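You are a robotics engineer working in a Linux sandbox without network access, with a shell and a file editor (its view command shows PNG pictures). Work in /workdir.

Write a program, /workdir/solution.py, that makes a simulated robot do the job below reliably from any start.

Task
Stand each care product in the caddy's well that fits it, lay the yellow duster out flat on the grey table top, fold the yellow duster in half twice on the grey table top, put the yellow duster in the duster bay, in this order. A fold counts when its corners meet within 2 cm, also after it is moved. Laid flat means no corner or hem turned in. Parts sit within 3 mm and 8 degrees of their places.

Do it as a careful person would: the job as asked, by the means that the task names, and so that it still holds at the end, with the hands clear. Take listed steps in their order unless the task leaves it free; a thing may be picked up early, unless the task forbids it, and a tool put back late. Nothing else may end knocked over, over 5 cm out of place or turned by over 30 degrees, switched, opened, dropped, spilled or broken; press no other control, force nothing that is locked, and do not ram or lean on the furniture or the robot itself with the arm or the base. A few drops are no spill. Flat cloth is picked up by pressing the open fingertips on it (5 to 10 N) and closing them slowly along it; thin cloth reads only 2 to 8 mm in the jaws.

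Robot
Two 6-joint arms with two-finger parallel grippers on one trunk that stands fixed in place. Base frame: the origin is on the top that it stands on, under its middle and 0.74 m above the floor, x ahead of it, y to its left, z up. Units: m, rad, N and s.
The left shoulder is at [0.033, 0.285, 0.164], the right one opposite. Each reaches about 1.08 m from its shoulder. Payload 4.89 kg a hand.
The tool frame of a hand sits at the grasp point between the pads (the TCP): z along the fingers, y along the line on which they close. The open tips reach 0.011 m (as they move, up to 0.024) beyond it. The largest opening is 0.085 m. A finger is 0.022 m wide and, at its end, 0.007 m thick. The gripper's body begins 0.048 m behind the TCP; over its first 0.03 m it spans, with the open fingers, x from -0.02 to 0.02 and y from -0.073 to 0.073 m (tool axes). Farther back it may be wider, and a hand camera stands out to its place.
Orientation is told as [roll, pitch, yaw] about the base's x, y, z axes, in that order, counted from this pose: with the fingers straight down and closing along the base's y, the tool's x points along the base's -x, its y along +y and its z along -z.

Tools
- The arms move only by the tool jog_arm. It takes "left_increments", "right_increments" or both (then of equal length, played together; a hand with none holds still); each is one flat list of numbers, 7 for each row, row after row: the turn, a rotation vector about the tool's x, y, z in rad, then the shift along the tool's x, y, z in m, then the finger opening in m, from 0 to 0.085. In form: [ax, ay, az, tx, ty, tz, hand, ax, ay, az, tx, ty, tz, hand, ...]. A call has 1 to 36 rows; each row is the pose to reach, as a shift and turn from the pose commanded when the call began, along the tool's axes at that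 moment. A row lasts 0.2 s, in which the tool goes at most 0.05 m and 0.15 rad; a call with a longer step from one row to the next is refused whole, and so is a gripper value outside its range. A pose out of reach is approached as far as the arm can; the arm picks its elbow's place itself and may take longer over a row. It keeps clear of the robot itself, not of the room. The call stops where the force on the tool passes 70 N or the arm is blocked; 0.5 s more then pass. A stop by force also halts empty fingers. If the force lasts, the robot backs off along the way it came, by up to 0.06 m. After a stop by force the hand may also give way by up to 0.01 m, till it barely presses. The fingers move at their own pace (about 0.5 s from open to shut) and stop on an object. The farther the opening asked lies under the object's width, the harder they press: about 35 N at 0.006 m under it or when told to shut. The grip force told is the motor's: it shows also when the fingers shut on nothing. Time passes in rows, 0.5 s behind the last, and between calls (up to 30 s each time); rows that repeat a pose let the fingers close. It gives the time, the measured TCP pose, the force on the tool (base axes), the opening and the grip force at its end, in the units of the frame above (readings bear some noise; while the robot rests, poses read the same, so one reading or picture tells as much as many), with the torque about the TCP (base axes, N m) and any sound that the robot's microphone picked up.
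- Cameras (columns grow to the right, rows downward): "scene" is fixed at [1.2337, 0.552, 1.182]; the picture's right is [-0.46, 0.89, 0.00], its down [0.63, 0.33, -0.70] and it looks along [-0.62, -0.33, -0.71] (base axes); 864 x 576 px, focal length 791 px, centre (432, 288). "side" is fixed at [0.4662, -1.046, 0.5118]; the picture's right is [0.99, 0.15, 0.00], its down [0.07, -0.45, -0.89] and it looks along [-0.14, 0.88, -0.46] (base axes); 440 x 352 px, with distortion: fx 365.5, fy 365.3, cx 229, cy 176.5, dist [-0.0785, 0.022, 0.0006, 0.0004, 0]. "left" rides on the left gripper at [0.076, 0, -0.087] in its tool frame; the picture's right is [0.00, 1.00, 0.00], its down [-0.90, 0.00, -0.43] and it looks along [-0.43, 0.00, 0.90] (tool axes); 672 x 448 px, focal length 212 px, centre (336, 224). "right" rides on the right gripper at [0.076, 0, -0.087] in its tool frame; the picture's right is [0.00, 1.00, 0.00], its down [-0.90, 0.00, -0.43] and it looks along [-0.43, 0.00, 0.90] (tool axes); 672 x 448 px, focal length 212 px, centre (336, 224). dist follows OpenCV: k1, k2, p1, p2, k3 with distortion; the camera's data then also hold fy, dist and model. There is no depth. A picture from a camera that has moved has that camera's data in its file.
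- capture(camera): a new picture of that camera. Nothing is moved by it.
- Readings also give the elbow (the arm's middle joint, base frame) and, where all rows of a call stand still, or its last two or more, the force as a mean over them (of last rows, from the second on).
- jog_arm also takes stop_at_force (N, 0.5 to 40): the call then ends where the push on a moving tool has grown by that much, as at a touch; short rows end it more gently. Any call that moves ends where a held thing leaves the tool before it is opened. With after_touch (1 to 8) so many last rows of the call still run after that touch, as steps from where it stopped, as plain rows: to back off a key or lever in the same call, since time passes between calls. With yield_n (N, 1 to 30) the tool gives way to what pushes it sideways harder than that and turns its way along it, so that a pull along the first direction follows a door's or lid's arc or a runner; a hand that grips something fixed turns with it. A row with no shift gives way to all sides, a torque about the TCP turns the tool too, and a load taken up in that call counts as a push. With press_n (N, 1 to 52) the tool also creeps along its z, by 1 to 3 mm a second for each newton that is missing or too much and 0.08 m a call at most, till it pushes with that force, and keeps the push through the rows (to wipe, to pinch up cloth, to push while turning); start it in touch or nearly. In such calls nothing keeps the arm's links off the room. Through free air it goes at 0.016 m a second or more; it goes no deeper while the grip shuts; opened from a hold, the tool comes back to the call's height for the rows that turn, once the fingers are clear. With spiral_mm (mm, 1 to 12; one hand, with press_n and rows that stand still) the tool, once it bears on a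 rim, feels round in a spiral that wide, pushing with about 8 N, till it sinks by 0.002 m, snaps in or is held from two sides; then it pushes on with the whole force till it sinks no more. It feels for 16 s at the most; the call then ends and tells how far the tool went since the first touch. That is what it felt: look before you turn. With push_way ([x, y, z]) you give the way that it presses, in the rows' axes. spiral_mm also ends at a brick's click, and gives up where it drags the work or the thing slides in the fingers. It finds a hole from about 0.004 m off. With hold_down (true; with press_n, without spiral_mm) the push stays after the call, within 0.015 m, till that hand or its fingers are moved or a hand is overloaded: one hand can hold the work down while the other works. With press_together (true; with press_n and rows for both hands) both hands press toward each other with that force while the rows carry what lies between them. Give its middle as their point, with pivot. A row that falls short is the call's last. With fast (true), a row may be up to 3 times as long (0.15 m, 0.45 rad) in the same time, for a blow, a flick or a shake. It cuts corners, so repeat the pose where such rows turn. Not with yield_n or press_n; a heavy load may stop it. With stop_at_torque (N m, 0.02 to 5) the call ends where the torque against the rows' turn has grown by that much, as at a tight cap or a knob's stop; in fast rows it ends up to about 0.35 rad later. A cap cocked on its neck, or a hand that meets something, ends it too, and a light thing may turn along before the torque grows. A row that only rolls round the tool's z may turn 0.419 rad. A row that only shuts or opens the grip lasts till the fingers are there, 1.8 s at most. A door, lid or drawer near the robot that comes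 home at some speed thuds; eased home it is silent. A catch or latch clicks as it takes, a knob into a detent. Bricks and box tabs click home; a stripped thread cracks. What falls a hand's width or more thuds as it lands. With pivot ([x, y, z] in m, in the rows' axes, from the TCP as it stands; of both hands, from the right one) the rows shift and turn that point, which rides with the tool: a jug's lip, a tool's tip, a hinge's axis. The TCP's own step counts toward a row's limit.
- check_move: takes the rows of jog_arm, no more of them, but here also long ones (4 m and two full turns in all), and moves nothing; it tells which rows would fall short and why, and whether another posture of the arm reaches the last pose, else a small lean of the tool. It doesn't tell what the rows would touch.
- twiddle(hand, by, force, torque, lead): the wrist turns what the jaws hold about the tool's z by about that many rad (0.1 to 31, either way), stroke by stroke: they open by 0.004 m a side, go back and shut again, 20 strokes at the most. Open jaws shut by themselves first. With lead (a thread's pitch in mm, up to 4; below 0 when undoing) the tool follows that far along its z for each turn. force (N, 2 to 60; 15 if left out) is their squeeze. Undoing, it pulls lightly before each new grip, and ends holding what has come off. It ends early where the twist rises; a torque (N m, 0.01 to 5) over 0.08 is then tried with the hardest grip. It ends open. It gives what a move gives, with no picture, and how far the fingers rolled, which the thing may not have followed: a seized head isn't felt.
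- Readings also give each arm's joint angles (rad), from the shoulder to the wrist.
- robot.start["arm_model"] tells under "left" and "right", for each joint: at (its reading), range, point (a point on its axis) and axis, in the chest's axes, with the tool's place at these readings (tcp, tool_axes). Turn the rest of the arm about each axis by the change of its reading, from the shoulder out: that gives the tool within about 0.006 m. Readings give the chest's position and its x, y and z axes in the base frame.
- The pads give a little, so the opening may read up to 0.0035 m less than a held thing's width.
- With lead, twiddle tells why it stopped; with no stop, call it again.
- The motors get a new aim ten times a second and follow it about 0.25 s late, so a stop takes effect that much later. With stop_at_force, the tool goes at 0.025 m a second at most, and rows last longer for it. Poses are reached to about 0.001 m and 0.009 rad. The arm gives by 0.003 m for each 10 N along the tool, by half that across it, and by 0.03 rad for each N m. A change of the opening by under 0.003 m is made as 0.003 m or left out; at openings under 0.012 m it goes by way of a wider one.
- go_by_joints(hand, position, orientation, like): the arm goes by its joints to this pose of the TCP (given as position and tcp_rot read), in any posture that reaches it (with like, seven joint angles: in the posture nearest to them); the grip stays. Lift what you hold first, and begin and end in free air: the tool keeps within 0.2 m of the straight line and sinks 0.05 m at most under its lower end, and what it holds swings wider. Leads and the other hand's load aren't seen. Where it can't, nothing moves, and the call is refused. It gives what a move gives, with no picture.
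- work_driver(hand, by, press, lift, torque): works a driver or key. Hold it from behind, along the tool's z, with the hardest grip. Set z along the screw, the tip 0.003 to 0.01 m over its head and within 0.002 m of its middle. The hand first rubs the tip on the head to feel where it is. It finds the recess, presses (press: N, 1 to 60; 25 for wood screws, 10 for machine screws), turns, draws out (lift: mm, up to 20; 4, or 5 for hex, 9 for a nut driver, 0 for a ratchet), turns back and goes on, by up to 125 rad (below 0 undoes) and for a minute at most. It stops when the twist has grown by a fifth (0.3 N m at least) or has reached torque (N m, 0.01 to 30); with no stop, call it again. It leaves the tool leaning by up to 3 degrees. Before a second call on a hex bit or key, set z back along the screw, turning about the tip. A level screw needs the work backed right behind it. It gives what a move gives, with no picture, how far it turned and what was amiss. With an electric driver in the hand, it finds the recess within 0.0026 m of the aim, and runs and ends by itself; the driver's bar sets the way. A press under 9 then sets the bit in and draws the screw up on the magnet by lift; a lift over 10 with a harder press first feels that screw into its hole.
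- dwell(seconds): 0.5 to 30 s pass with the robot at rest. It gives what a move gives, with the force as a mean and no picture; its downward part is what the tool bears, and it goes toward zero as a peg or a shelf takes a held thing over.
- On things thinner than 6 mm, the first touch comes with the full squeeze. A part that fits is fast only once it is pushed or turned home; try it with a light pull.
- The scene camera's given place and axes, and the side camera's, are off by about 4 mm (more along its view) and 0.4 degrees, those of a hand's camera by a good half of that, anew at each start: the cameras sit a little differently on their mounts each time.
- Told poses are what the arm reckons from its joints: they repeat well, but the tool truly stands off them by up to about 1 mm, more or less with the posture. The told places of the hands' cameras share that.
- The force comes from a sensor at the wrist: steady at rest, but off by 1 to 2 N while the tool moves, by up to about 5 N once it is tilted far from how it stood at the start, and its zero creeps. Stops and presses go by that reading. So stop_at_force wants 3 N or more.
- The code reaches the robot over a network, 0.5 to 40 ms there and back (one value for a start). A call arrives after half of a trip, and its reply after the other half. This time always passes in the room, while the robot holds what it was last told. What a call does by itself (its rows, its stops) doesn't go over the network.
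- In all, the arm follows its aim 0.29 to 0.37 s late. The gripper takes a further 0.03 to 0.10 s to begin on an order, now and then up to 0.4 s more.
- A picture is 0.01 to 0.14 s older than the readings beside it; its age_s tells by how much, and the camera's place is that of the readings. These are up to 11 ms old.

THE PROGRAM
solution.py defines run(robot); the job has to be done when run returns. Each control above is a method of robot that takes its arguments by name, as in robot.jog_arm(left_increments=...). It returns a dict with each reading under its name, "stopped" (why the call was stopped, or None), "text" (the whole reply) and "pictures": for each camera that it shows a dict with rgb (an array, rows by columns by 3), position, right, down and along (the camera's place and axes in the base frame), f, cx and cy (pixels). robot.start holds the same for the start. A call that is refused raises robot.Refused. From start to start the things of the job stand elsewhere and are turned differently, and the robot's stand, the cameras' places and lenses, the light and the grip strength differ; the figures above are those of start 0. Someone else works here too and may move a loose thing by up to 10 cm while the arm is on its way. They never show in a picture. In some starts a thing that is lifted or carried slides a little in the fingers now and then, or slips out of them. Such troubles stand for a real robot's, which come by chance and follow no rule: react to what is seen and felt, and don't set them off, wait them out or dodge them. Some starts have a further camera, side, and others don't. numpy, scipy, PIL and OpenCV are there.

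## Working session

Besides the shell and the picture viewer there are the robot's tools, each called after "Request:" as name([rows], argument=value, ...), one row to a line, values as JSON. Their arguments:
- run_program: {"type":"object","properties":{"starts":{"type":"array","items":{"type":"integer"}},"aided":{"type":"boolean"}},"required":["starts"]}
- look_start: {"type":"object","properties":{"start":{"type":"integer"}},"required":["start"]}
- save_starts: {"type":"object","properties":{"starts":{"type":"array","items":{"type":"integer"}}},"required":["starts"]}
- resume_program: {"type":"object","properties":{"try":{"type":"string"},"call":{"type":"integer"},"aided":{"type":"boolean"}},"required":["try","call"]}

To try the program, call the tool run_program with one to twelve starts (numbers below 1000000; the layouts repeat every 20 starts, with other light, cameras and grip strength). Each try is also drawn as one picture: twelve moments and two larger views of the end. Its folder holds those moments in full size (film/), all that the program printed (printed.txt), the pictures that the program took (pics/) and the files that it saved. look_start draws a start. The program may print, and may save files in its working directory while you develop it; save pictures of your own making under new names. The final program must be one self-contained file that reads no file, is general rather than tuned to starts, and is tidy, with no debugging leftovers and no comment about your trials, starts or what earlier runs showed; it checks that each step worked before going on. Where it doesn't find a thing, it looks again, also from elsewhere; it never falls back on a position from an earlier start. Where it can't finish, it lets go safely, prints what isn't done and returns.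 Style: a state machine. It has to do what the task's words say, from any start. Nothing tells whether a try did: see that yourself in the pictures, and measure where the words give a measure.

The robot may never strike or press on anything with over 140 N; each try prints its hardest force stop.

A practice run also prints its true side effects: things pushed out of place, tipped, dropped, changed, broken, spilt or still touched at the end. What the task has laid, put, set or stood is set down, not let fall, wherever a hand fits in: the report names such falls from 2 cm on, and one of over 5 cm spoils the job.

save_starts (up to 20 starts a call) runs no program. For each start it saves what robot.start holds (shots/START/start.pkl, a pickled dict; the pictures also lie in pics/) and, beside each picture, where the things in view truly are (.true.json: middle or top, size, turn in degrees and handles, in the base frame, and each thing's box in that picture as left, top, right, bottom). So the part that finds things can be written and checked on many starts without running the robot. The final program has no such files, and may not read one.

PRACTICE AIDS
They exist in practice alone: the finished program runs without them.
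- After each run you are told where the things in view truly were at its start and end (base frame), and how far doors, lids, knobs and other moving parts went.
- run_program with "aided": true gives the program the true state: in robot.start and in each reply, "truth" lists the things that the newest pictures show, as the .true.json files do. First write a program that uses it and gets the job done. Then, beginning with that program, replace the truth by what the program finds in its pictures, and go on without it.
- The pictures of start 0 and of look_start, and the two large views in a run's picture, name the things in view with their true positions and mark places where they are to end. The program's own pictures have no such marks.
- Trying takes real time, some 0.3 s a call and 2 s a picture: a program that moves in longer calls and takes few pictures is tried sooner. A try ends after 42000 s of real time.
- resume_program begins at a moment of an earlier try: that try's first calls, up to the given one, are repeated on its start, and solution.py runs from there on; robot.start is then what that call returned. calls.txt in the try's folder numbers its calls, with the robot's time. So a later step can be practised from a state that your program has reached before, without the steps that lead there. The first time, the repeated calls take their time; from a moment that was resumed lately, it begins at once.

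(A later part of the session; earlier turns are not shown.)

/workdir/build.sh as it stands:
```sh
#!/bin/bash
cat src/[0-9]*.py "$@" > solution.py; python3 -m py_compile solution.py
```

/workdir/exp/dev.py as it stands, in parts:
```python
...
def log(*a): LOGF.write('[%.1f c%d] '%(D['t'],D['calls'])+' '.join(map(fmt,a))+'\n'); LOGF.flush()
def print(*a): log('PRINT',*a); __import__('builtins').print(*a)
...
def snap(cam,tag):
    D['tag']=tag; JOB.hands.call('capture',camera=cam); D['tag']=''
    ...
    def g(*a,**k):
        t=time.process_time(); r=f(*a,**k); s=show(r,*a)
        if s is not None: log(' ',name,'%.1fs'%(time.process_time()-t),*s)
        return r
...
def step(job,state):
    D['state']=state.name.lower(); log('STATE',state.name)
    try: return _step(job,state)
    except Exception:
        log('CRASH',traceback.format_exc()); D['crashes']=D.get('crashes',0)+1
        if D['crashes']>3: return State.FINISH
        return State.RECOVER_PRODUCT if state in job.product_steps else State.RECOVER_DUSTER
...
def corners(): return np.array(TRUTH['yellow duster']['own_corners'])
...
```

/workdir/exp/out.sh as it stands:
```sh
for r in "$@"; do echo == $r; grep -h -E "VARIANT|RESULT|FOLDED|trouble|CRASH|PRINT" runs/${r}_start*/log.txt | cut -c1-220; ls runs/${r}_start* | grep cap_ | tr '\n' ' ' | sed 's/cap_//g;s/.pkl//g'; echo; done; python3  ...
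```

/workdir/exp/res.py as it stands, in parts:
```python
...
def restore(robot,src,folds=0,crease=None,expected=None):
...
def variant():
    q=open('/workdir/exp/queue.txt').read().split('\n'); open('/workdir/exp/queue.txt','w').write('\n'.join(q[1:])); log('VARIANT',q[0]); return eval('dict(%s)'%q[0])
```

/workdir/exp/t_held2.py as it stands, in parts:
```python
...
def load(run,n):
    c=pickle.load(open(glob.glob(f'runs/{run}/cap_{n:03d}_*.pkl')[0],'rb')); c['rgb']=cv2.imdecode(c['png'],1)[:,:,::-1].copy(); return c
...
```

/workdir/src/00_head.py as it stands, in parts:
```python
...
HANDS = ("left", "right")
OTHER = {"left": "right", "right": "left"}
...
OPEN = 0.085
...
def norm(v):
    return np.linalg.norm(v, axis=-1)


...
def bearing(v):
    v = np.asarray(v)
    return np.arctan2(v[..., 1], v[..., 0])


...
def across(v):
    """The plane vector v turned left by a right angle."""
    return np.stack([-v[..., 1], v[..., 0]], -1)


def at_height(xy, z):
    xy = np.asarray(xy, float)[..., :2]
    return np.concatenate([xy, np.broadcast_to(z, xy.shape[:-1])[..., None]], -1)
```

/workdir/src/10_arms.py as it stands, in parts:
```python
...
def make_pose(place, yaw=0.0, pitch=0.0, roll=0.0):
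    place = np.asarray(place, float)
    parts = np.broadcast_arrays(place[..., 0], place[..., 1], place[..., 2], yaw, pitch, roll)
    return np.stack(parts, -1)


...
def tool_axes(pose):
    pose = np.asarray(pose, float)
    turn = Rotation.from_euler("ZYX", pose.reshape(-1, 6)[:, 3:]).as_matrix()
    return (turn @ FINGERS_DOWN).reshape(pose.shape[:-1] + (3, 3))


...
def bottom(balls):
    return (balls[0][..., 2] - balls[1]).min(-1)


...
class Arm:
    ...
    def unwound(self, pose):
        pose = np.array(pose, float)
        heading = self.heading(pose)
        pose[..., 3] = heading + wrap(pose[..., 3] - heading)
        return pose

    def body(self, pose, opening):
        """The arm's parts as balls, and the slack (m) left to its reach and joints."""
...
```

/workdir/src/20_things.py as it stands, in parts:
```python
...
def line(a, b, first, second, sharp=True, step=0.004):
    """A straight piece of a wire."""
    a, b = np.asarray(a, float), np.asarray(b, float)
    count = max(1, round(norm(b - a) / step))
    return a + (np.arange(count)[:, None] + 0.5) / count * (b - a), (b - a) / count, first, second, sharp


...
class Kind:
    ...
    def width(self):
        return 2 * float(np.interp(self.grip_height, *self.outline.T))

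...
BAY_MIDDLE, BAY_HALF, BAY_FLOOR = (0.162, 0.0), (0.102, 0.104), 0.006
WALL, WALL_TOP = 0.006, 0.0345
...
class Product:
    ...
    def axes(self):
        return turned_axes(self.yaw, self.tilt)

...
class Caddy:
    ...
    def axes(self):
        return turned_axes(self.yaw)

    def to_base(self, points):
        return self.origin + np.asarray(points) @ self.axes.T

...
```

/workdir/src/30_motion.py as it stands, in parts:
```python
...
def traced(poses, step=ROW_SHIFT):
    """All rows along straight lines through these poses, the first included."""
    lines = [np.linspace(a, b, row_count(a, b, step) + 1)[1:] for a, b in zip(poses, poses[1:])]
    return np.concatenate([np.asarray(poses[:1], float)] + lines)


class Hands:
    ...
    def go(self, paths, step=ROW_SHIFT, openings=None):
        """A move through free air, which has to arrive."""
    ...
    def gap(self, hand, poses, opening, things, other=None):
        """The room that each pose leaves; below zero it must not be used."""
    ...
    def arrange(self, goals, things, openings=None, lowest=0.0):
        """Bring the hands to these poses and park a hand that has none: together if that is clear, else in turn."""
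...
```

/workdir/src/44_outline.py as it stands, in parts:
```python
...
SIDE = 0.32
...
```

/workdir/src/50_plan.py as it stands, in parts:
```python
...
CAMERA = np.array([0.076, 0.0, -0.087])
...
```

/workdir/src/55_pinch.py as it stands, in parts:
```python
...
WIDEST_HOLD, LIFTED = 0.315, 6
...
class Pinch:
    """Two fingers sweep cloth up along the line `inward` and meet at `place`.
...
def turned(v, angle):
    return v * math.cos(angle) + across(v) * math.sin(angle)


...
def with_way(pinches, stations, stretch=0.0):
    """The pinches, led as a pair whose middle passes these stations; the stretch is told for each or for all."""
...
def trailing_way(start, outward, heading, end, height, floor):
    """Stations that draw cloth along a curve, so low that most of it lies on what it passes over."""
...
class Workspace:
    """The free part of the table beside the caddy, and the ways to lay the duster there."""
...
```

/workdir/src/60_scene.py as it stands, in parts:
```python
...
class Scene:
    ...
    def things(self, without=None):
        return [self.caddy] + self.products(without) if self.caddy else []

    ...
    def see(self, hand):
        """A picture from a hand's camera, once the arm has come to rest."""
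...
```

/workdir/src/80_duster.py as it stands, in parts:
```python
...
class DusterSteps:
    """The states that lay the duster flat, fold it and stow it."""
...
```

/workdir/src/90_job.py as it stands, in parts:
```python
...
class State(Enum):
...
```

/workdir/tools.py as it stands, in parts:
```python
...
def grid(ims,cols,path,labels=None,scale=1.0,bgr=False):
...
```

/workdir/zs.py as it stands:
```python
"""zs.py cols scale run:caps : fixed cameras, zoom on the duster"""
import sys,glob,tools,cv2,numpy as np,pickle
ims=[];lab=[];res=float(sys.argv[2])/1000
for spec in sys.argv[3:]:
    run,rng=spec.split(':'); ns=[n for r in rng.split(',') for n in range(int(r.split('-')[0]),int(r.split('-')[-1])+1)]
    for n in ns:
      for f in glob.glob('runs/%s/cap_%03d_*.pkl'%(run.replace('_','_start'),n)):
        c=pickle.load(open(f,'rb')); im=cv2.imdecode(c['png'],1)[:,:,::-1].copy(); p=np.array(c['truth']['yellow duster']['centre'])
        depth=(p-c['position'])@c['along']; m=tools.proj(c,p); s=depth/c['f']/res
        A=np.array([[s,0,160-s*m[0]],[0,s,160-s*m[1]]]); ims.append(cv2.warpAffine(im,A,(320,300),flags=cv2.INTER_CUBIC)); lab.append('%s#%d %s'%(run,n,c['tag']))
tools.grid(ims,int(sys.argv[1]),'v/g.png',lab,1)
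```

Request:
resume_program(try="031_start4", call=268, aided=true)

```text
start 4: the program ran to its end; ended at 512 s after 27 calls; force stops 0; side effects: none; picture: runs/056_start4/film.png
truly, at the start (base frame, m): oak oil bottle middle [0.12, -0.176, 0.053], turned -69.0 degrees; touch-up paint pot middle [0.313, -0.306, 0.03], turned 118.0 degrees; wax brush middle [0.2, -0.114, 0.053], turned 82.0 degrees; scratch pen middle [0.252, -0.201, 0.038], turned 115.0 degrees; beeswax tin middle [0.453, -0.138, 0.022], turned -169.0 degrees; glue bottle middle [0.37, -0.071, 0.044], turned 171.0 degrees; wax filler stick middle [0.487, -0.249, 0.03], turned 126.0 degrees; yellow duster middle [0.343, 0.08, 0.019], its own corners [[0.348, -0.016, 0.001], [0.301, 0.112, 0.004], [0.386, 0.199, 0.001], [0.392, 0.011, 0.001]], 28% lying open; grey table top top [0.25, 0.1, 0.0], turned 90.0 degrees; duster bay top [0.442, 0.43, 0.006], turned 90.0 degrees; oak caddy middle [0.385, 0.43, 0.017], turned 90.0 degrees
truly, at the end (base frame, m): oak oil bottle middle [0.251, 0.35, 0.059], turned -68.0 degrees; touch-up paint pot middle [0.254, 0.507, 0.036], turned 88.0 degrees; wax brush middle [0.243, 0.404, 0.059], turned 172.0 degrees; scratch pen middle [0.243, 0.449, 0.044], turned 85.0 degrees; beeswax tin middle [0.301, 0.43, 0.028], turned -168.0 degrees; glue bottle middle [0.311, 0.356, 0.05], turned 169.0 degrees; wax filler stick middle [0.312, 0.504, 0.036], turned 90.0 degrees; yellow duster middle [0.439, 0.295, 0.019], its own corners [[0.513, 0.217, 0.003], [0.507, 0.222, 0.002], [0.515, 0.228, 0.001], [0.517, 0.233, 0.006]], 23% lying open; grey table top top [0.25, 0.1, 0.0], turned 90.0 degrees; duster bay top [0.442,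 0.43, 0.006], turned 90.0 degrees; oak caddy middle [0.385, 0.43, 0.017], turned 90.0 degrees
```

```bash
cd /workdir && bash exp/out.sh 056; grep gaps runs/056*/log.txt; python3 zs.py 5 0.7 056_4:3-12
```

```text
== 056
[0.0 c0] VARIANT STOW_DEPTH=.022,STOW_FORCE=10,FOLDED_THICKNESS=.005,over=.04,open=.05,far=.05,tip=.010,z=.002,bow=1.0
[475.2 c2] FOLDED? 2 True gap 9 [[-3.5, -2.0, 0.25], [-0.5, 5.0, -0.75], [5.5, -2.0, -1.75], [-1.5, -1.0, 2.25]]
[496.9 c12] RESULT perched w [] at 0.220 along [9.0, 3.0, -3.0, 14.0] side [-2.0, 6.0, 0.0, -4.0] z [1.0, 2.0, 3.0, 6.0] top 0.055 gap 17
[496.9 c12] RESULT calls 12
[503.7 c19] RESULT clamped w [0.0] at 0.220 along [9.0, 3.0, -3.0, 14.0] side [-2.0, 6.0, 0.0, -4.0] z [1.0, 2.0, 3.0, 6.0] top 0.055 gap 17
[505.2 c21] RESULT way w [0.0] at 0.220 along [9.0, 3.0, -3.0, 14.0] side [-2.0, 6.0, 0.0, -4.0] z [1.0, 2.0, 3.0, 6.0] top 0.055 gap 17
[507.0 c22] RESULT laid w [0.0] at 0.220 along [9.0, 3.0, -3.0, 14.0] side [-2.0, 6.0, 0.0, -4.0] z [1.0, 2.0, 3.0, 6.0] top 0.055 gap 17
[509.9 c24] RESULT released w [] at 0.220 along [9.0, 3.0, -3.0, 14.0] side [-2.0, 6.0, 0.0, -4.0] z [1.0, 2.0, 3.0, 6.0] top 0.055 gap 17
[511.8 c27] FOLDED? 2 False gap 17 [[0.0, -8.0, 0.0], [-6.0, -3.0, -1.0], [2.0, 3.0, -2.0], [4.0, 8.0, 3.0]]
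[511.8 c27] RESULT end w [] at 0.220 along [9.0, 3.0, -3.0, 14.0] side [-2.0, 6.0, 0.0, -4.0] z [1.0, 2.0, 3.0, 6.0] top 0.055 gap 17
001_inspect 002_stow 003_stow_perched 004_stow_perched 005_stow_ready 006_stow_ready 007_stow_clamped 008_stow_clamped 009_stow_way 010_stow_released 011_inspect 
056_start4   w 20.1 along [ 5  0 -4 -2] side [-2  5 -2 -1] z [1 2 3 5] gap  9 -> along [ 3 -3 -8  8] side [-2  6  0 -4] z [1 2 3 6] gap 17
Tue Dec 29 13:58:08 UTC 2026
[496.9 c12] gaps [0.0293, 0.0355, 0.0267, 0.0367, 0.0319, 0.0127, 0.0025]
```

View /workdir/v/g.png

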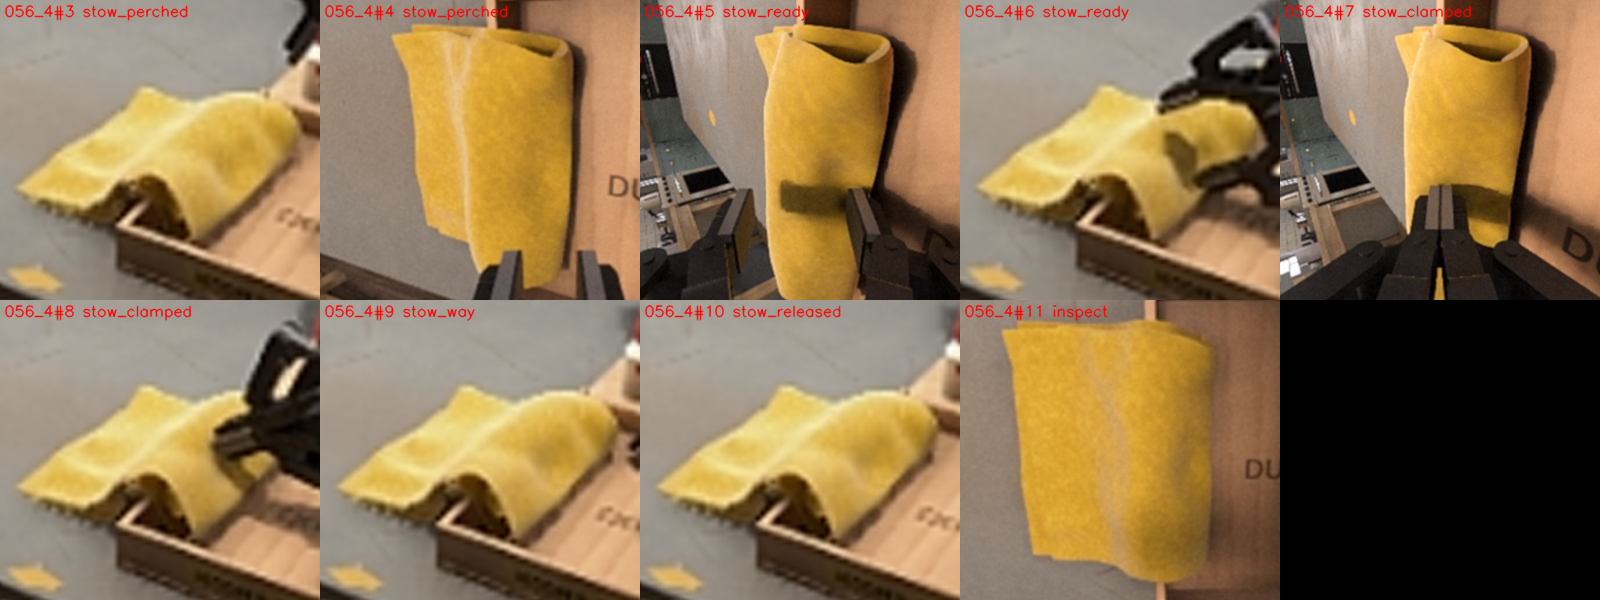

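```bash
cd /workdir && cat > exp/x14.py <<'E'
def rel(tag,s,u=None):
    k=corners()
    if u is None:
        p,poses=next(iter(s.plan.values())); h=next(iter(s.plan)); u=turned(U0,s.hands.aim[h][3]-poses[1][3])
    o=ORDER; a=(k[o,:2]@u); b=k[o,:2]@across(u); m=a[1:3].mean(); a=a-m; b=b-b.mean()
    log('RESULT',tag,'w',[round(s.hands.width(h)*1000,1) for h in s.plan or ()],'at %.3f'%m,'along',(a*1000).round(),'side',(b*1000).round(),'z',(k[o,2]*1000).round(),'top',TRUTH['yellow duster']['top_z'],'gap',round(1000*norm(k[:,None]-k).max()))
def stows(self, point, inward):
    global U0
    U0=-inward; sw=V.get('sweep',.08); fl=V.get('flap',.02); off=V.get('off',0)
    toward=np.sign((corners().mean(0)[:2]-point)@across(inward))
    pinch = Pinch(point + (sw+fl) * inward+off*toward*across(inward), inward, sw, force=V.get('force',20))
    heading = self.caddy.axes[:2, 1]
    end = self.caddy.to_base((*BAY_MIDDLE, 0))[:2] + (SIDE/4-sw-fl+V.get('far',0.005)) * heading+off*toward*across(-heading)
    way = trailing_way(pinch.place, -inward, heading, end, WALL_TOP + V.get('high',0.03), BAY_FLOOR + 0.016)
    yield 0, with_way([pinch], way)
def sweep(s):
    rel('before',s); _sweep(s); snap('left','pinched'); snap('side','pinched'); rel('pinched',s)
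def lay(s,lacking):
    (h,(p,poses)),=s.plan.items(); rel('lifted',s); snap('side','lifted')
    s.hands.go({h:poses[LIFTED:LIFTED+5]},.028); snap('side','way'); rel('way',s)
    rows=traced(list(poses[LIFTED+4:]),.02)[1:]; n=(len(rows)+1)//2
    for k in range(0,len(rows),n):
        s.hands.go({h:rows[k:k+n]}); snap('side','way'); rel('y%.3f z%.3f'%tuple(s.hands.aim[h][1:3]),s)
def run(robot):
    global V,ORDER
    V=variant(); globals().update({k:v for k,v in V.items() if k.isupper()})
    Workspace.stows=stows; DusterSteps.lay=lay; DusterSteps.sweep=sweep; DusterSteps.release_fold=DusterSteps.release_hem
    restore(robot,'016_start4',2,V.get('side',(-1,0)),np.array([.37,0.])); s=JOB.duster
    JOB.step(State.INSPECT); ORDER=np.argsort(corners()[:,2])
    st=JOB.step(State.STOW); snap('side','end'); JOB.step(st); rel('end',s,np.array([0,1.]))
E
cat > exp/queue.txt <<'E'
sweep=.08,flap=.02,force=25
E
./build.sh exp/dev.py exp/res.py exp/x14.py
```

```text
(no output)
```

Request:
resume_program(try="031_start4", call=268, aided=true)

```text
start 4: the program ran to its end; ended at 505 s after 23 calls; force stops 0; side effects: none; picture: runs/057_start4/film.png
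truly, at the start (base frame, m): oak oil bottle middle [0.12, -0.176, 0.053], turned -69.0 degrees; touch-up paint pot middle [0.313, -0.306, 0.03], turned 118.0 degrees; wax brush middle [0.2, -0.114, 0.053], turned 82.0 degrees; scratch pen middle [0.252, -0.201, 0.038], turned 115.0 degrees; beeswax tin middle [0.453, -0.138, 0.022], turned -169.0 degrees; glue bottle middle [0.37, -0.071, 0.044], turned 171.0 degrees; wax filler stick middle [0.487, -0.249, 0.03], turned 126.0 degrees; yellow duster middle [0.343, 0.08, 0.019], its own corners [[0.348, -0.016, 0.001], [0.301, 0.112, 0.004], [0.386, 0.199, 0.001], [0.392, 0.011, 0.001]], 28% lying open; grey table top top [0.25, 0.1, 0.0], turned 90.0 degrees; duster bay top [0.442, 0.43, 0.006], turned 90.0 degrees; oak caddy middle [0.385, 0.43, 0.017], turned 90.0 degrees
truly, at the end (base frame, m): oak oil bottle middle [0.251, 0.35, 0.059], turned -68.0 degrees; touch-up paint pot middle [0.254, 0.507, 0.036], turned 88.0 degrees; wax brush middle [0.243, 0.404, 0.059], turned 172.0 degrees; scratch pen middle [0.243, 0.449, 0.044], turned 85.0 degrees; beeswax tin middle [0.301, 0.43, 0.028], turned -168.0 degrees; glue bottle middle [0.311, 0.356, 0.05], turned 169.0 degrees; wax filler stick middle [0.312, 0.504, 0.036], turned 90.0 degrees; yellow duster middle [0.434, 0.383, 0.015], its own corners [[0.354, 0.383, 0.007], [0.357, 0.376, 0.007], [0.361, 0.343, 0.007], [0.386, 0.398, 0.007]], 19% lying open; grey table top top [0.25, 0.1, 0.0], turned 90.0 degrees; duster bay top [0.442, 0.43, 0.006], turned 90.0 degrees; oak caddy middle [0.385, 0.43, 0.017], turned 90.0 degrees
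The fold is not true, so the duster is opened again.
```

```bash
cd /workdir && bash exp/out.sh 057; python3 zs.py 5 0.8 057_4:3-12
```

```text
== 057
[0.0 c0] VARIANT sweep=.08,flap=.02,force=25
[475.2 c2] FOLDED? 2 True gap 9 [[-3.5, -2.0, 0.25], [-0.5, 5.0, -0.75], [5.5, -2.0, -1.75], [-1.5, -1.0, 2.25]]
[479.6 c4] RESULT before w [80.4] at -0.285 along [-7.0, -2.0, 2.0, -0.0] side [2.0, -5.0, 2.0, 1.0] z [1.0, 2.0, 3.0, 5.0] top 0.021 gap 9
[484.3 c8] RESULT pinched w [49.1] at -0.352 along [-10.0, -4.0, 4.0, 13.0] side [2.0, -4.0, 4.0, -2.0] z [2.0, 6.0, 4.0, 17.0] top 0.05 gap 28
[486.5 c9] RESULT lifted w [3.6] at -0.244 along [-20.0, -12.0, 12.0, 33.0] side [9.0, 5.0, 3.0, -17.0] z [1.0, 1.0, 1.0, 19.0] top 0.083 gap 62
[490.2 c12] RESULT way w [3.6] at 0.274 along [-19.0, -11.0, 11.0, 37.0] side [10.0, 7.0, 6.0, -24.0] z [1.0, 1.0, 1.0, 20.0] top 0.083 gap 69
[492.9 c14] RESULT y0.266 z0.089 w [3.6] at 0.352 along [-17.0, -11.0, 11.0, 33.0] side [11.0, 7.0, 8.0, -25.0] z [1.0, 1.0, 1.0, 15.0] top 0.082 gap 63
[495.4 c16] RESULT y0.414 z0.050 w [3.6] at 0.369 along [-36.0, -4.0, 4.0, 21.0] side [0.0, 7.0, 12.0, -20.0] z [7.0, 7.0, 7.0, 7.0] top 0.049 gap 60
[504.6 c23] FOLDED? 2 False gap 60 [[-10.5, 8.0, 0.0], [-7.5, 1.0, 0.0], [-3.5, -32.0, 0.0], [21.5, 23.0, 0.0]]
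[504.6 c23] PRINT The fold is not true, so the duster is opened again.
[504.6 c23] RESULT end w [] at 0.380 along [-36.0, -4.0, 4.0, 19.0] side [4.0, 8.0, 11.0, -21.0] z [7.0, 7.0, 7.0, 7.0] top 0.038 gap 60
001_inspect 002_stow 003_stow_pinched 004_stow_pinched 005_stow_lifted 006_stow_way 007_stow_way 008_stow_way 009_stow_end 010_inspect 
057_start4   w 81.9 along [-6  1  3  1] side [-1  5 -2 -1] z [1 2 3 5] gap  9 -> along [-32   1   8  23] side [ -4  -8 -11  21] z [7 7 7 7] gap 60
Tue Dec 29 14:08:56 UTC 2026
```

View /workdir/v/g.png

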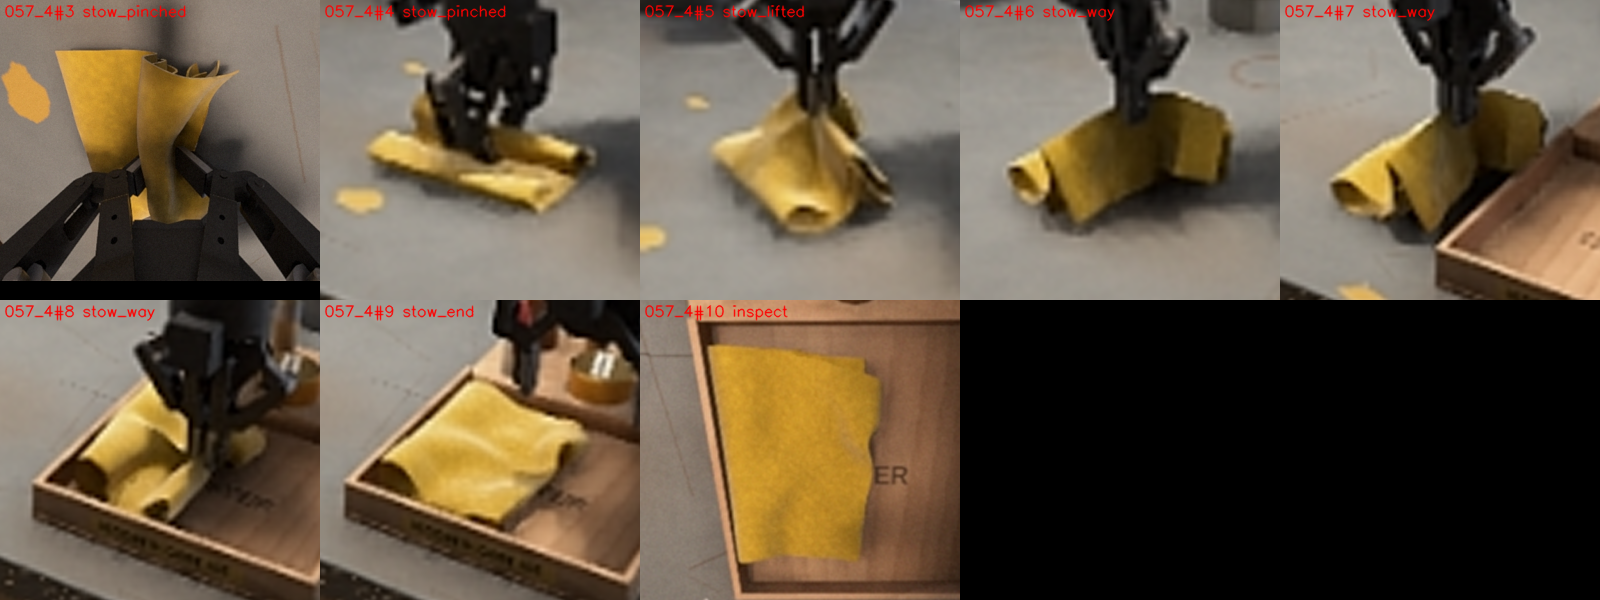

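```bash
cd /workdir && cat > exp/x15.py <<'E'
def peek(tag,target,out,away,high,pitch,hands=HANDS):
    H=JOB.hands; things=JOB.scene.things()
    for hand in hands:
        pose=make_pose([0,0,0],bearing(-np.array(out,float)),pitch); pose[:3]=at_height(np.array(target)+away*np.array(out),high)-tool_axes(pose)@CAMERA; pose=H.arm[hand].unwound(pose)
        b=H.arm[hand].body(pose,OPEN); g=H.gap(hand,pose[None],OPEN,things,H.parked[OTHER[hand]])[0]; log('peek',hand,pose,g,bottom(b['fingers']))
        if g>0 and bottom(b['fingers'])>.02:
            try: H.arrange({hand:pose},things); D['tag']=tag; JOB.scene.see(hand); D['tag']=''; return
            except Trouble as t: log('trouble',t)
def peek2(tag,target,out,away,high,bow,hands=HANDS):
    """camera on the underside of a hand that points at the target"""
    H=JOB.hands; things=JOB.scene.things()
    for hand in hands:
        pose=make_pose([0,0,0],bearing(np.array(out,float)),bow); pose[:3]=at_height(np.array(target)+away*np.array(out),high)-tool_axes(pose)@CAMERA; pose=H.arm[hand].unwound(pose)
        b=H.arm[hand].body(pose,OPEN); g=H.gap(hand,pose[None],OPEN,things,H.parked[OTHER[hand]])[0]; log('peek2',hand,pose,g,bottom(b['fingers']),tool_axes(pose)[:,2])
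        if g>0:
            try: H.arrange({hand:pose},things); D['tag']=tag; JOB.scene.see(hand); D['tag']=''; return
            except Trouble as t: log('trouble',t)
def run(robot):
    restore(robot,'016_start4',2,(1,0),np.array([.37,0.])); s=JOB.duster; D['state']='peek'
    peek2('hem',(.43,-.085),(0,-1),.10,.035,1.2,('right',))
    peek2('front',(.45,0),(1,0),.11,.04,1.0,('left',))
    peek2('fold1',(.42,.078),(0,1),.10,.04,1.0,('left',))
E
./build.sh exp/dev.py exp/res.py exp/x15.py; grep -n "CAMERA" src/*.py | head -3; python3 - <<'E'
import glob
exec(compile(''.join(open(f).read() for f in sorted(glob.glob('/workdir/src/[0-9]*.py'))),'src','exec'),globals())
for out in ((0,-1),(1,0)):
  for b in (1.0,-1.0):
    pose=make_pose([0,0,0],bearing(np.array(out,float)),b); A=tool_axes(pose); print(out,b,'fingers',A[:,2].round(2),'cam',(A@CAMERA).round(3),'looks',(A@[-.43,0,.9]).round(2))
E
```

```text
src/50_plan.py:3:CAMERA = np.array([0.076, 0.0, -0.087])
src/50_plan.py:13:    poses[:, :3] = target - tool_axes(poses) @ (CAMERA + distance * unit([-0.15, 0, 1]))
(0, -1) 1.0 fingers [-0.    0.84 -0.54] cam [ 0.    -0.032  0.111] looks [-0.    0.52 -0.85]
(0, -1) -1.0 fingers [ 0.   -0.84 -0.54] cam [-0.     0.114 -0.017] looks [ 0.   -0.99 -0.12]
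(1, 0) 1.0 fingers [-0.84  0.   -0.54] cam [0.032 0.    0.111] looks [-0.52  0.   -0.85]
(1, 0) -1.0 fingers [ 0.84  0.   -0.54] cam [-0.114  0.    -0.017] looks [ 0.99  0.   -0.12]
```

```bash
cd /workdir && python3 - <<'E'
s=open('exp/x15.py').read()
s=s[:s.index('def peek2')]+'''def run(robot):
    restore(robot,'016_start4',2,(1,0),np.array([.37,0.])); s=JOB.duster; D['state']='peek'
    peek('hem',(.42,-.085),(0,-1),.07,.04,-1.0,('right',))
    peek('front',(.45,0),(1,0),.08,.04,-.95,('left','right'))
    peek('fold1',(.42,.078),(0,1),.07,.04,-1.0,('left',))
'''
open('exp/x15.py','w').write(s)
E
./build.sh exp/dev.py exp/res.py exp/x15.py
```

```text
(no output)
```

Request:
resume_program(try="031_start4", call=268, aided=true)

```text
start 4: the program ran to its end; ended at 488 s after 6 calls; force stops 0; side effects: none; picture: runs/058_start4/film.png
truly, at the start (base frame, m): oak oil bottle middle [0.12, -0.176, 0.053], turned -69.0 degrees; touch-up paint pot middle [0.313, -0.306, 0.03], turned 118.0 degrees; wax brush middle [0.2, -0.114, 0.053], turned 82.0 degrees; scratch pen middle [0.252, -0.201, 0.038], turned 115.0 degrees; beeswax tin middle [0.453, -0.138, 0.022], turned -169.0 degrees; glue bottle middle [0.37, -0.071, 0.044], turned 171.0 degrees; wax filler stick middle [0.487, -0.249, 0.03], turned 126.0 degrees; yellow duster middle [0.343, 0.08, 0.019], its own corners [[0.348, -0.016, 0.001], [0.301, 0.112, 0.004], [0.386, 0.199, 0.001], [0.392, 0.011, 0.001]], 28% lying open; grey table top top [0.25, 0.1, 0.0], turned 90.0 degrees; duster bay top [0.442, 0.43, 0.006], turned 90.0 degrees; oak caddy middle [0.385, 0.43, 0.017], turned 90.0 degrees
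truly, at the end (base frame, m): oak oil bottle middle [0.251, 0.35, 0.059], turned -68.0 degrees; touch-up paint pot middle [0.254, 0.507, 0.036], turned 88.0 degrees; wax brush middle [0.243, 0.404, 0.059], turned 172.0 degrees; scratch pen middle [0.243, 0.449, 0.044], turned 85.0 degrees; beeswax tin middle [0.301, 0.43, 0.028], turned -168.0 degrees; glue bottle middle [0.311, 0.356, 0.05], turned 169.0 degrees; wax filler stick middle [0.312, 0.504, 0.036], turned 90.0 degrees; yellow duster middle [0.362, -0.005, 0.005], its own corners [[0.285, -0.086, 0.003], [0.288, -0.079, 0.002], [0.294, -0.086, 0.001], [0.287, -0.085, 0.005]], 26% lying open; grey table top top [0.25, 0.1, 0.0], turned 90.0 degrees; duster bay top [0.442, 0.43, 0.006], turned 90.0 degrees; oak caddy middle [0.385, 0.43, 0.017], turned 90.0 degrees
```

```bash
cd /workdir && grep -h "peek\|trouble" runs/058*/log.txt | cut -c1-200; python3 - <<'E'
import pickle,glob,cv2,tools
ims=[];lab=[]
for f in sorted(glob.glob('/workdir/runs/058_start4/cap_*')):
    c=pickle.load(open(f,'rb')); im=cv2.imdecode(c['png'],1)[:,:,::-1]; ims.append(cv2.resize(im[120:400,40:640],None,fx=2,fy=2,interpolation=cv2.INTER_CUBIC)); lab.append(c['tag'])
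tools.grid(ims,1,'v/g.png',lab,1)
E
```

```text
[474.2 c0] peek right [0.42, -0.0407, 0.0569, 1.5708, -1.0, 0.0] 0.0134 0.0426
[477.9 c2]   cap 1 right peek_hem
[477.9 c2] peek left [0.415, -0.0, 0.0512, -3.1416, -0.95, 0.0] 0.0138 0.0368
[484.1 c4]   cap 2 left peek_front
[484.1 c4] peek left [0.42, 0.0337, 0.0569, -1.5708, -1.0, 0.0] 0.0134 0.0426
[487.5 c6]   cap 3 left peek_fold1
```

View /workdir/v/g.png

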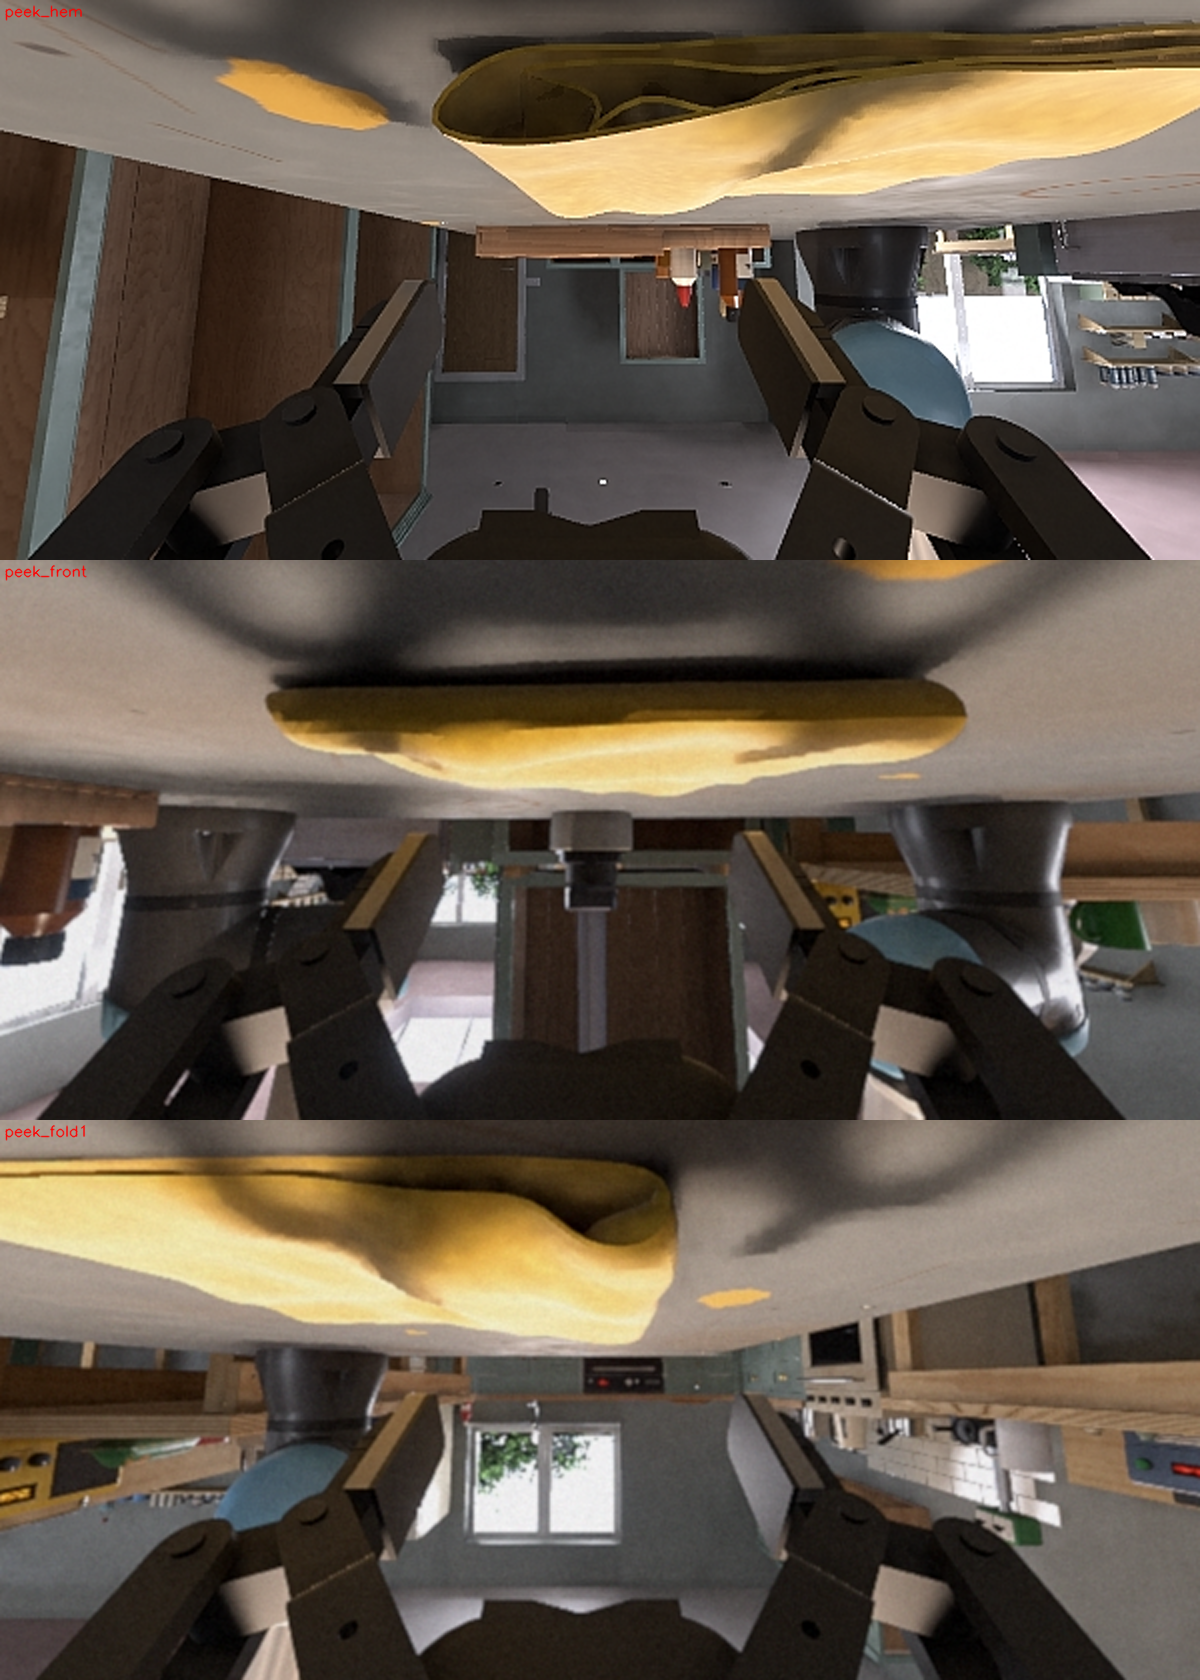

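```bash
cd /workdir && for r in 018 019 020 021 022 023 024 025 026 027 028 029 030 031; do echo == $r; grep -h -E "VARIANT|RESULT|FOLDED" runs/${r}_start*/log.txt | cut -c1-200; done; cat exp/x6.py
```

```text
== 018
[0.0 c0] VARIANT probes=[{},dict(force=12),dict(force=4),dict(inset=.005),dict(lean=.45,inset=.025),dict(lean=.45,inset=.012),dict(force=20)]
== 019
[0.0 c0] VARIANT probes=3*[dict(force=14)]
== 020
[0.0 c0] VARIANT probes=3*[dict(force=4)]
== 021
[0.0 c0] VARIANT probes=3*[dict(force=28)]
== 022
[0.0 c0] VARIANT probes=3*[dict(force=7,inset=.004)]
== 023
[0.0 c0] VARIANT force=16,stow=7
[457.8 c7] RESULT pinched w [5.6, 4.8] gap 292 [[0, -22, 0], [2, 20, 0], [3, 17, -1], [1, -24, -1]]
[473.5 c17] RESULT folded gap 18 [[3, -4, 1], [4, -6, 2], [-3, 1, 6], [-5, 10, 1]]
[482.8 c22] RESULT pinched w [7.7] gap 18 [[-4, -4, 0], [-5, -4, 0], [-4, -3, 0], [-4, -4, 0]]
[493.2 c30] RESULT stowed gap 10 [[0, -2, 9], [1, -3, 11], [3, 1, 13], [-3, 5, 7]]
== 024
[0.0 c0] VARIANT force=24
[457.2 c7] RESULT pinched w [4.4, 6.5] gap 293 [[13, -20, 0], [4, 21, 0], [5, 18, -1], [14, -21, -1]]
[477.1 c17] RESULT folded gap 14 [[0, -2, 4], [4, -4, 4], [0, -1, 7], [-3, 8, 1]]
== 025
[0.0 c0] VARIANT force=20,b2=.004
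[458.4 c7] RESULT pinched w [8.3, 7.7] gap 291 [[12, -18, 0], [-2, 24, 0], [-2, 22, 0], [12, -22, -1]]
[475.4 c17] RESULT folded gap 60 [[33, -19, 2], [-18, 4, 1], [-21, 6, 2], [7, 10, 1]]
== 026
[0.0 c0] VARIANT force=20,b1=.004,b2=.004
[424.9 c7] RESULT pinched w [2.4, 2.4] gap 440 [[-20, 4, 1], [-19, 1, 0], [20, -2, 0], [17, -1, 0]]
[436.8 c16] RESULT fold1 gap 331 [[0, 165, 1], [1, -162, 1], [1, -166, 3], [-1, 162, 3]]
[453.2 c21] RESULT pinched w [8.0, 5.3] gap 295 [[3, -21, 0], [3, 15, 0], [4, 15, -1], [3, -27, 0]]
[459.2 c24] RESULT folded gap 85 [[-11, 20, 1], [-7, -7, 5], [21, -47, 1], [-2, 35, 4]]
== 027
[0.0 c0] VARIANT sweep=.05,bow=.9,lean=.3,high=.004
[464.2 c7] RESULT pinched w [5.3, 4.8] gap 287 [[14, -20, 0], [2, 23, 0], [2, 24, 0], [16, -20, -1]]
[467.9 c9] RESULT hanging w [2.4, 4.1] gap 140 [[25, 31, 1], [65, -37, 1], [-59, 3, 51], [-31, 3, 30]]
[471.8 c11] RESULT folded gap 150 [[37, 7, 1], [68, -48, 4], [-62, 26, 1], [-42, 16, 1]]
== 028
[0.0 c0] VARIANT sweep=.042,bow=.9,lean=.3,high=.004
[455.4 c7] RESULT pinched w [3.6, 3.6] gap 290 [[6, -17, 0], [-3, 21, 0], [-8, 31, -1], [5, -20, -1]]
[459.1 c9] RESULT hanging w [3.2, 3.2] gap 25 [[-10, 1, 31], [10, 8, 31], [9, -6, 45], [-10, -2, 43]]
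[470.1 c14] RESULT folded gap 25 [[-7, 0, 2], [-4, 9, 1], [13, -10, 1], [-3, 0, 4]]
== 029
[0.0 c0] VARIANT sweep=.08,bow=.9,lean=.3,high=.004
[456.7 c7] RESULT pinched w [5.3, 4.4] gap 250 [[0, -45, 0], [1, 34, 0], [0, 36, 0], [3, -43, -1]]
[460.4 c9] RESULT hanging w [4.1, 4.4] gap 35 [[-7, -6, 31], [12, 6, 28], [15, 1, 31], [-20, 0, 36]]
[471.3 c14] RESULT folded gap 10 [[-3, -2, 2], [-2, 5, 1], [5, -2, 1], [-1, 0, 5]]
== 030
[0.0 c0] VARIANT FOLD_WAYS=(0,(((0,1),.6,0),))
[443.4 c2] FOLDED? 1 True gap 4 [[0.25, 165.5, -1.25], [0.25, -162.5, -1.25], [0.25, -165.5, 0.75], [-0.75, 162.5, 1.75]]
[465.3 c8] RESULT fold 1 pinched w [8.0, 5.6] gap 249 [[-2, -44, 0], [1, 39, 0], [2, 38, -1], [2, -41, -1]]
[468.3 c10] RESULT fold 1 hanging w [4.4, 4.4] gap 41 [[-7, 5, 34], [9, -13, 26], [1, -14, 30], [-3, 23, 43]]
[471.4 c13] RESULT fold 1 laid w [4.8, 4.4] gap 20 [[-4, -1, 3], [7, -5, 3], [4, -4, 5], [-6, 10, 1]]
[485.2 c17] FOLDED? 2 False gap 20 [[-4.25, -0.75, 0.5], [6.75, -4.75, -0.5], [3.75, -4.75, 2.5], [-6.25, 10.25, -2.5]]
[493.8 c22] RESULT stow 2 pinched w [12.1] gap 18 [[-2, -8, 0], [-2, -6, 0], [0, -4, 0], [-1, -8, 0]]
[495.8 c24] RESULT stow 2 hanging w [12.1] gap 20 [[-6, -2, 4], [5, -6, 3], [10, 0, 8], [-7, 9, 1]]
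[500.5 c26] RESULT stow 2 laid w [12.1] gap 18 [[-5, -6, 10], [6, -3, 11], [5, 8, 16], [-6, 3, 7]]
[505.3 c30] FOLDED? 2 True gap 17 [[-5.0, -6.25, -1.0], [6.0, -3.25, 0.0], [5.0, 6.75, 5.0], [-6.0, 2.75, -4.0]]
== 031
[0.0 c0] VARIANT FOLD_WAYS=(0,(((1,0),.9,0),))
[443.4 c2] FOLDED? 1 True gap 4 [[0.25, 165.5, -1.25], [0.25, -162.5, -1.25], [0.25, -165.5, 0.75], [-0.75, 162.5, 1.75]]
[459.8 c8] RESULT fold 1 pinched w [6.0, 7.7] gap 253 [[2, -43, 0], [0, 38, 0], [2, 35, -1], [4, -43, -1]]
[463.5 c10] RESULT fold 1 hanging w [4.4, 3.6] gap 25 [[-6, -7, 30], [7, 7, 29], [13, -1, 30], [-12, 0, 32]]
[466.7 c13] RESULT fold 1 laid w [4.4, 3.6] gap 9 [[-4, -3, 3], [0, 5, 2], [5, -2, 1], [-1, -2, 5]]
[474.0 c17] FOLDED? 2 True gap 9 [[-3.5, -2.0, 0.25], [-0.5, 5.0, -0.75], [5.5, -2.0, -1.75], [-1.5, -1.0, 2.25]]
[484.4 c22] RESULT stow 2 pinched w [4.8] gap 13 [[-2, 2, 0], [-1, 1, 0], [-2, 1, 0], [8, -1, 1]]
[486.7 c24] RESULT stow 2 hanging w [3.6] gap 15 [[-6, -3, 3], [-4, 4, 2], [3, -2, 1], [8, 1, 6]]
[493.2 c26] RESULT stow 2 laid w [4.1] gap 23 [[-1, -6, 13], [-2, -5, 11], [2, -5, 7], [1, 16, 17]]
[497.6 c30] FOLDED? 2 True gap 22 [[-1.25, -6.5, 0.75], [-2.25, -4.5, -0.25], [1.75, -4.5, -4.25], [1.75, 15.5, 3.75]]
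def variant():
    q=open('/workdir/exp/queue.txt').read().split('\n'); open('/workdir/exp/queue.txt','w').write('\n'.join(q[1:])); log('VARIANT',q[0]); return eval('dict(%s)'%q[0])
def run(robot):
    V=variant(); globals().update(V)
    restore(robot,'016_start4',1,(1,0),np.array([.365,0.])); s=JOB.duster
    st=JOB.step(State.INSPECT); st=JOB.step(st); st=JOB.step(st); st=JOB.step(State.STOW); JOB.step(st)
```

```bash
cd /workdir && python3 - <<'E'
import pickle,glob,cv2,tools,numpy as np
c=pickle.load(open(sorted(glob.glob('/workdir/runs/058_start4/cap_*'))[0],'rb')); im=cv2.imdecode(c['png'],1)[:,:,::-1]
# rectify onto the plane y=-0.084
xs=np.arange(.27,.47,.00015); zs=np.arange(.035,-.005,-.00015)
P=np.stack(np.broadcast_arrays(xs[None],-.084,zs[:,None]),-1); d=P-c['position']; z=d@c['along']; u=c['cx']+c['f']*(d@c['right'])/z; v=c['cy']+c['f']*(d@c['down'])/z
w=cv2.remap(im,u.astype('f4'),v.astype('f4'),cv2.INTER_CUBIC); w=(255*(w/255.)**.45).astype('u1'); g=cv2.createCLAHE(6,(6,2)).apply(w[...,0]); g=np.repeat(g[...,None],3,-1).copy()
for x in np.arange(.28,.47,.02): cv2.putText(g,'%d'%round(x*1000),(int((x-.27)/.00015),260),0,.4,(255,0,0)); cv2.line(g,(int((x-.27)/.00015),240),(int((x-.27)/.00015),250),(255,0,0))
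cv2.imwrite('v/g.png',np.vstack([w,g])[:,:,::-1])
E
```

```text
(no output)
```

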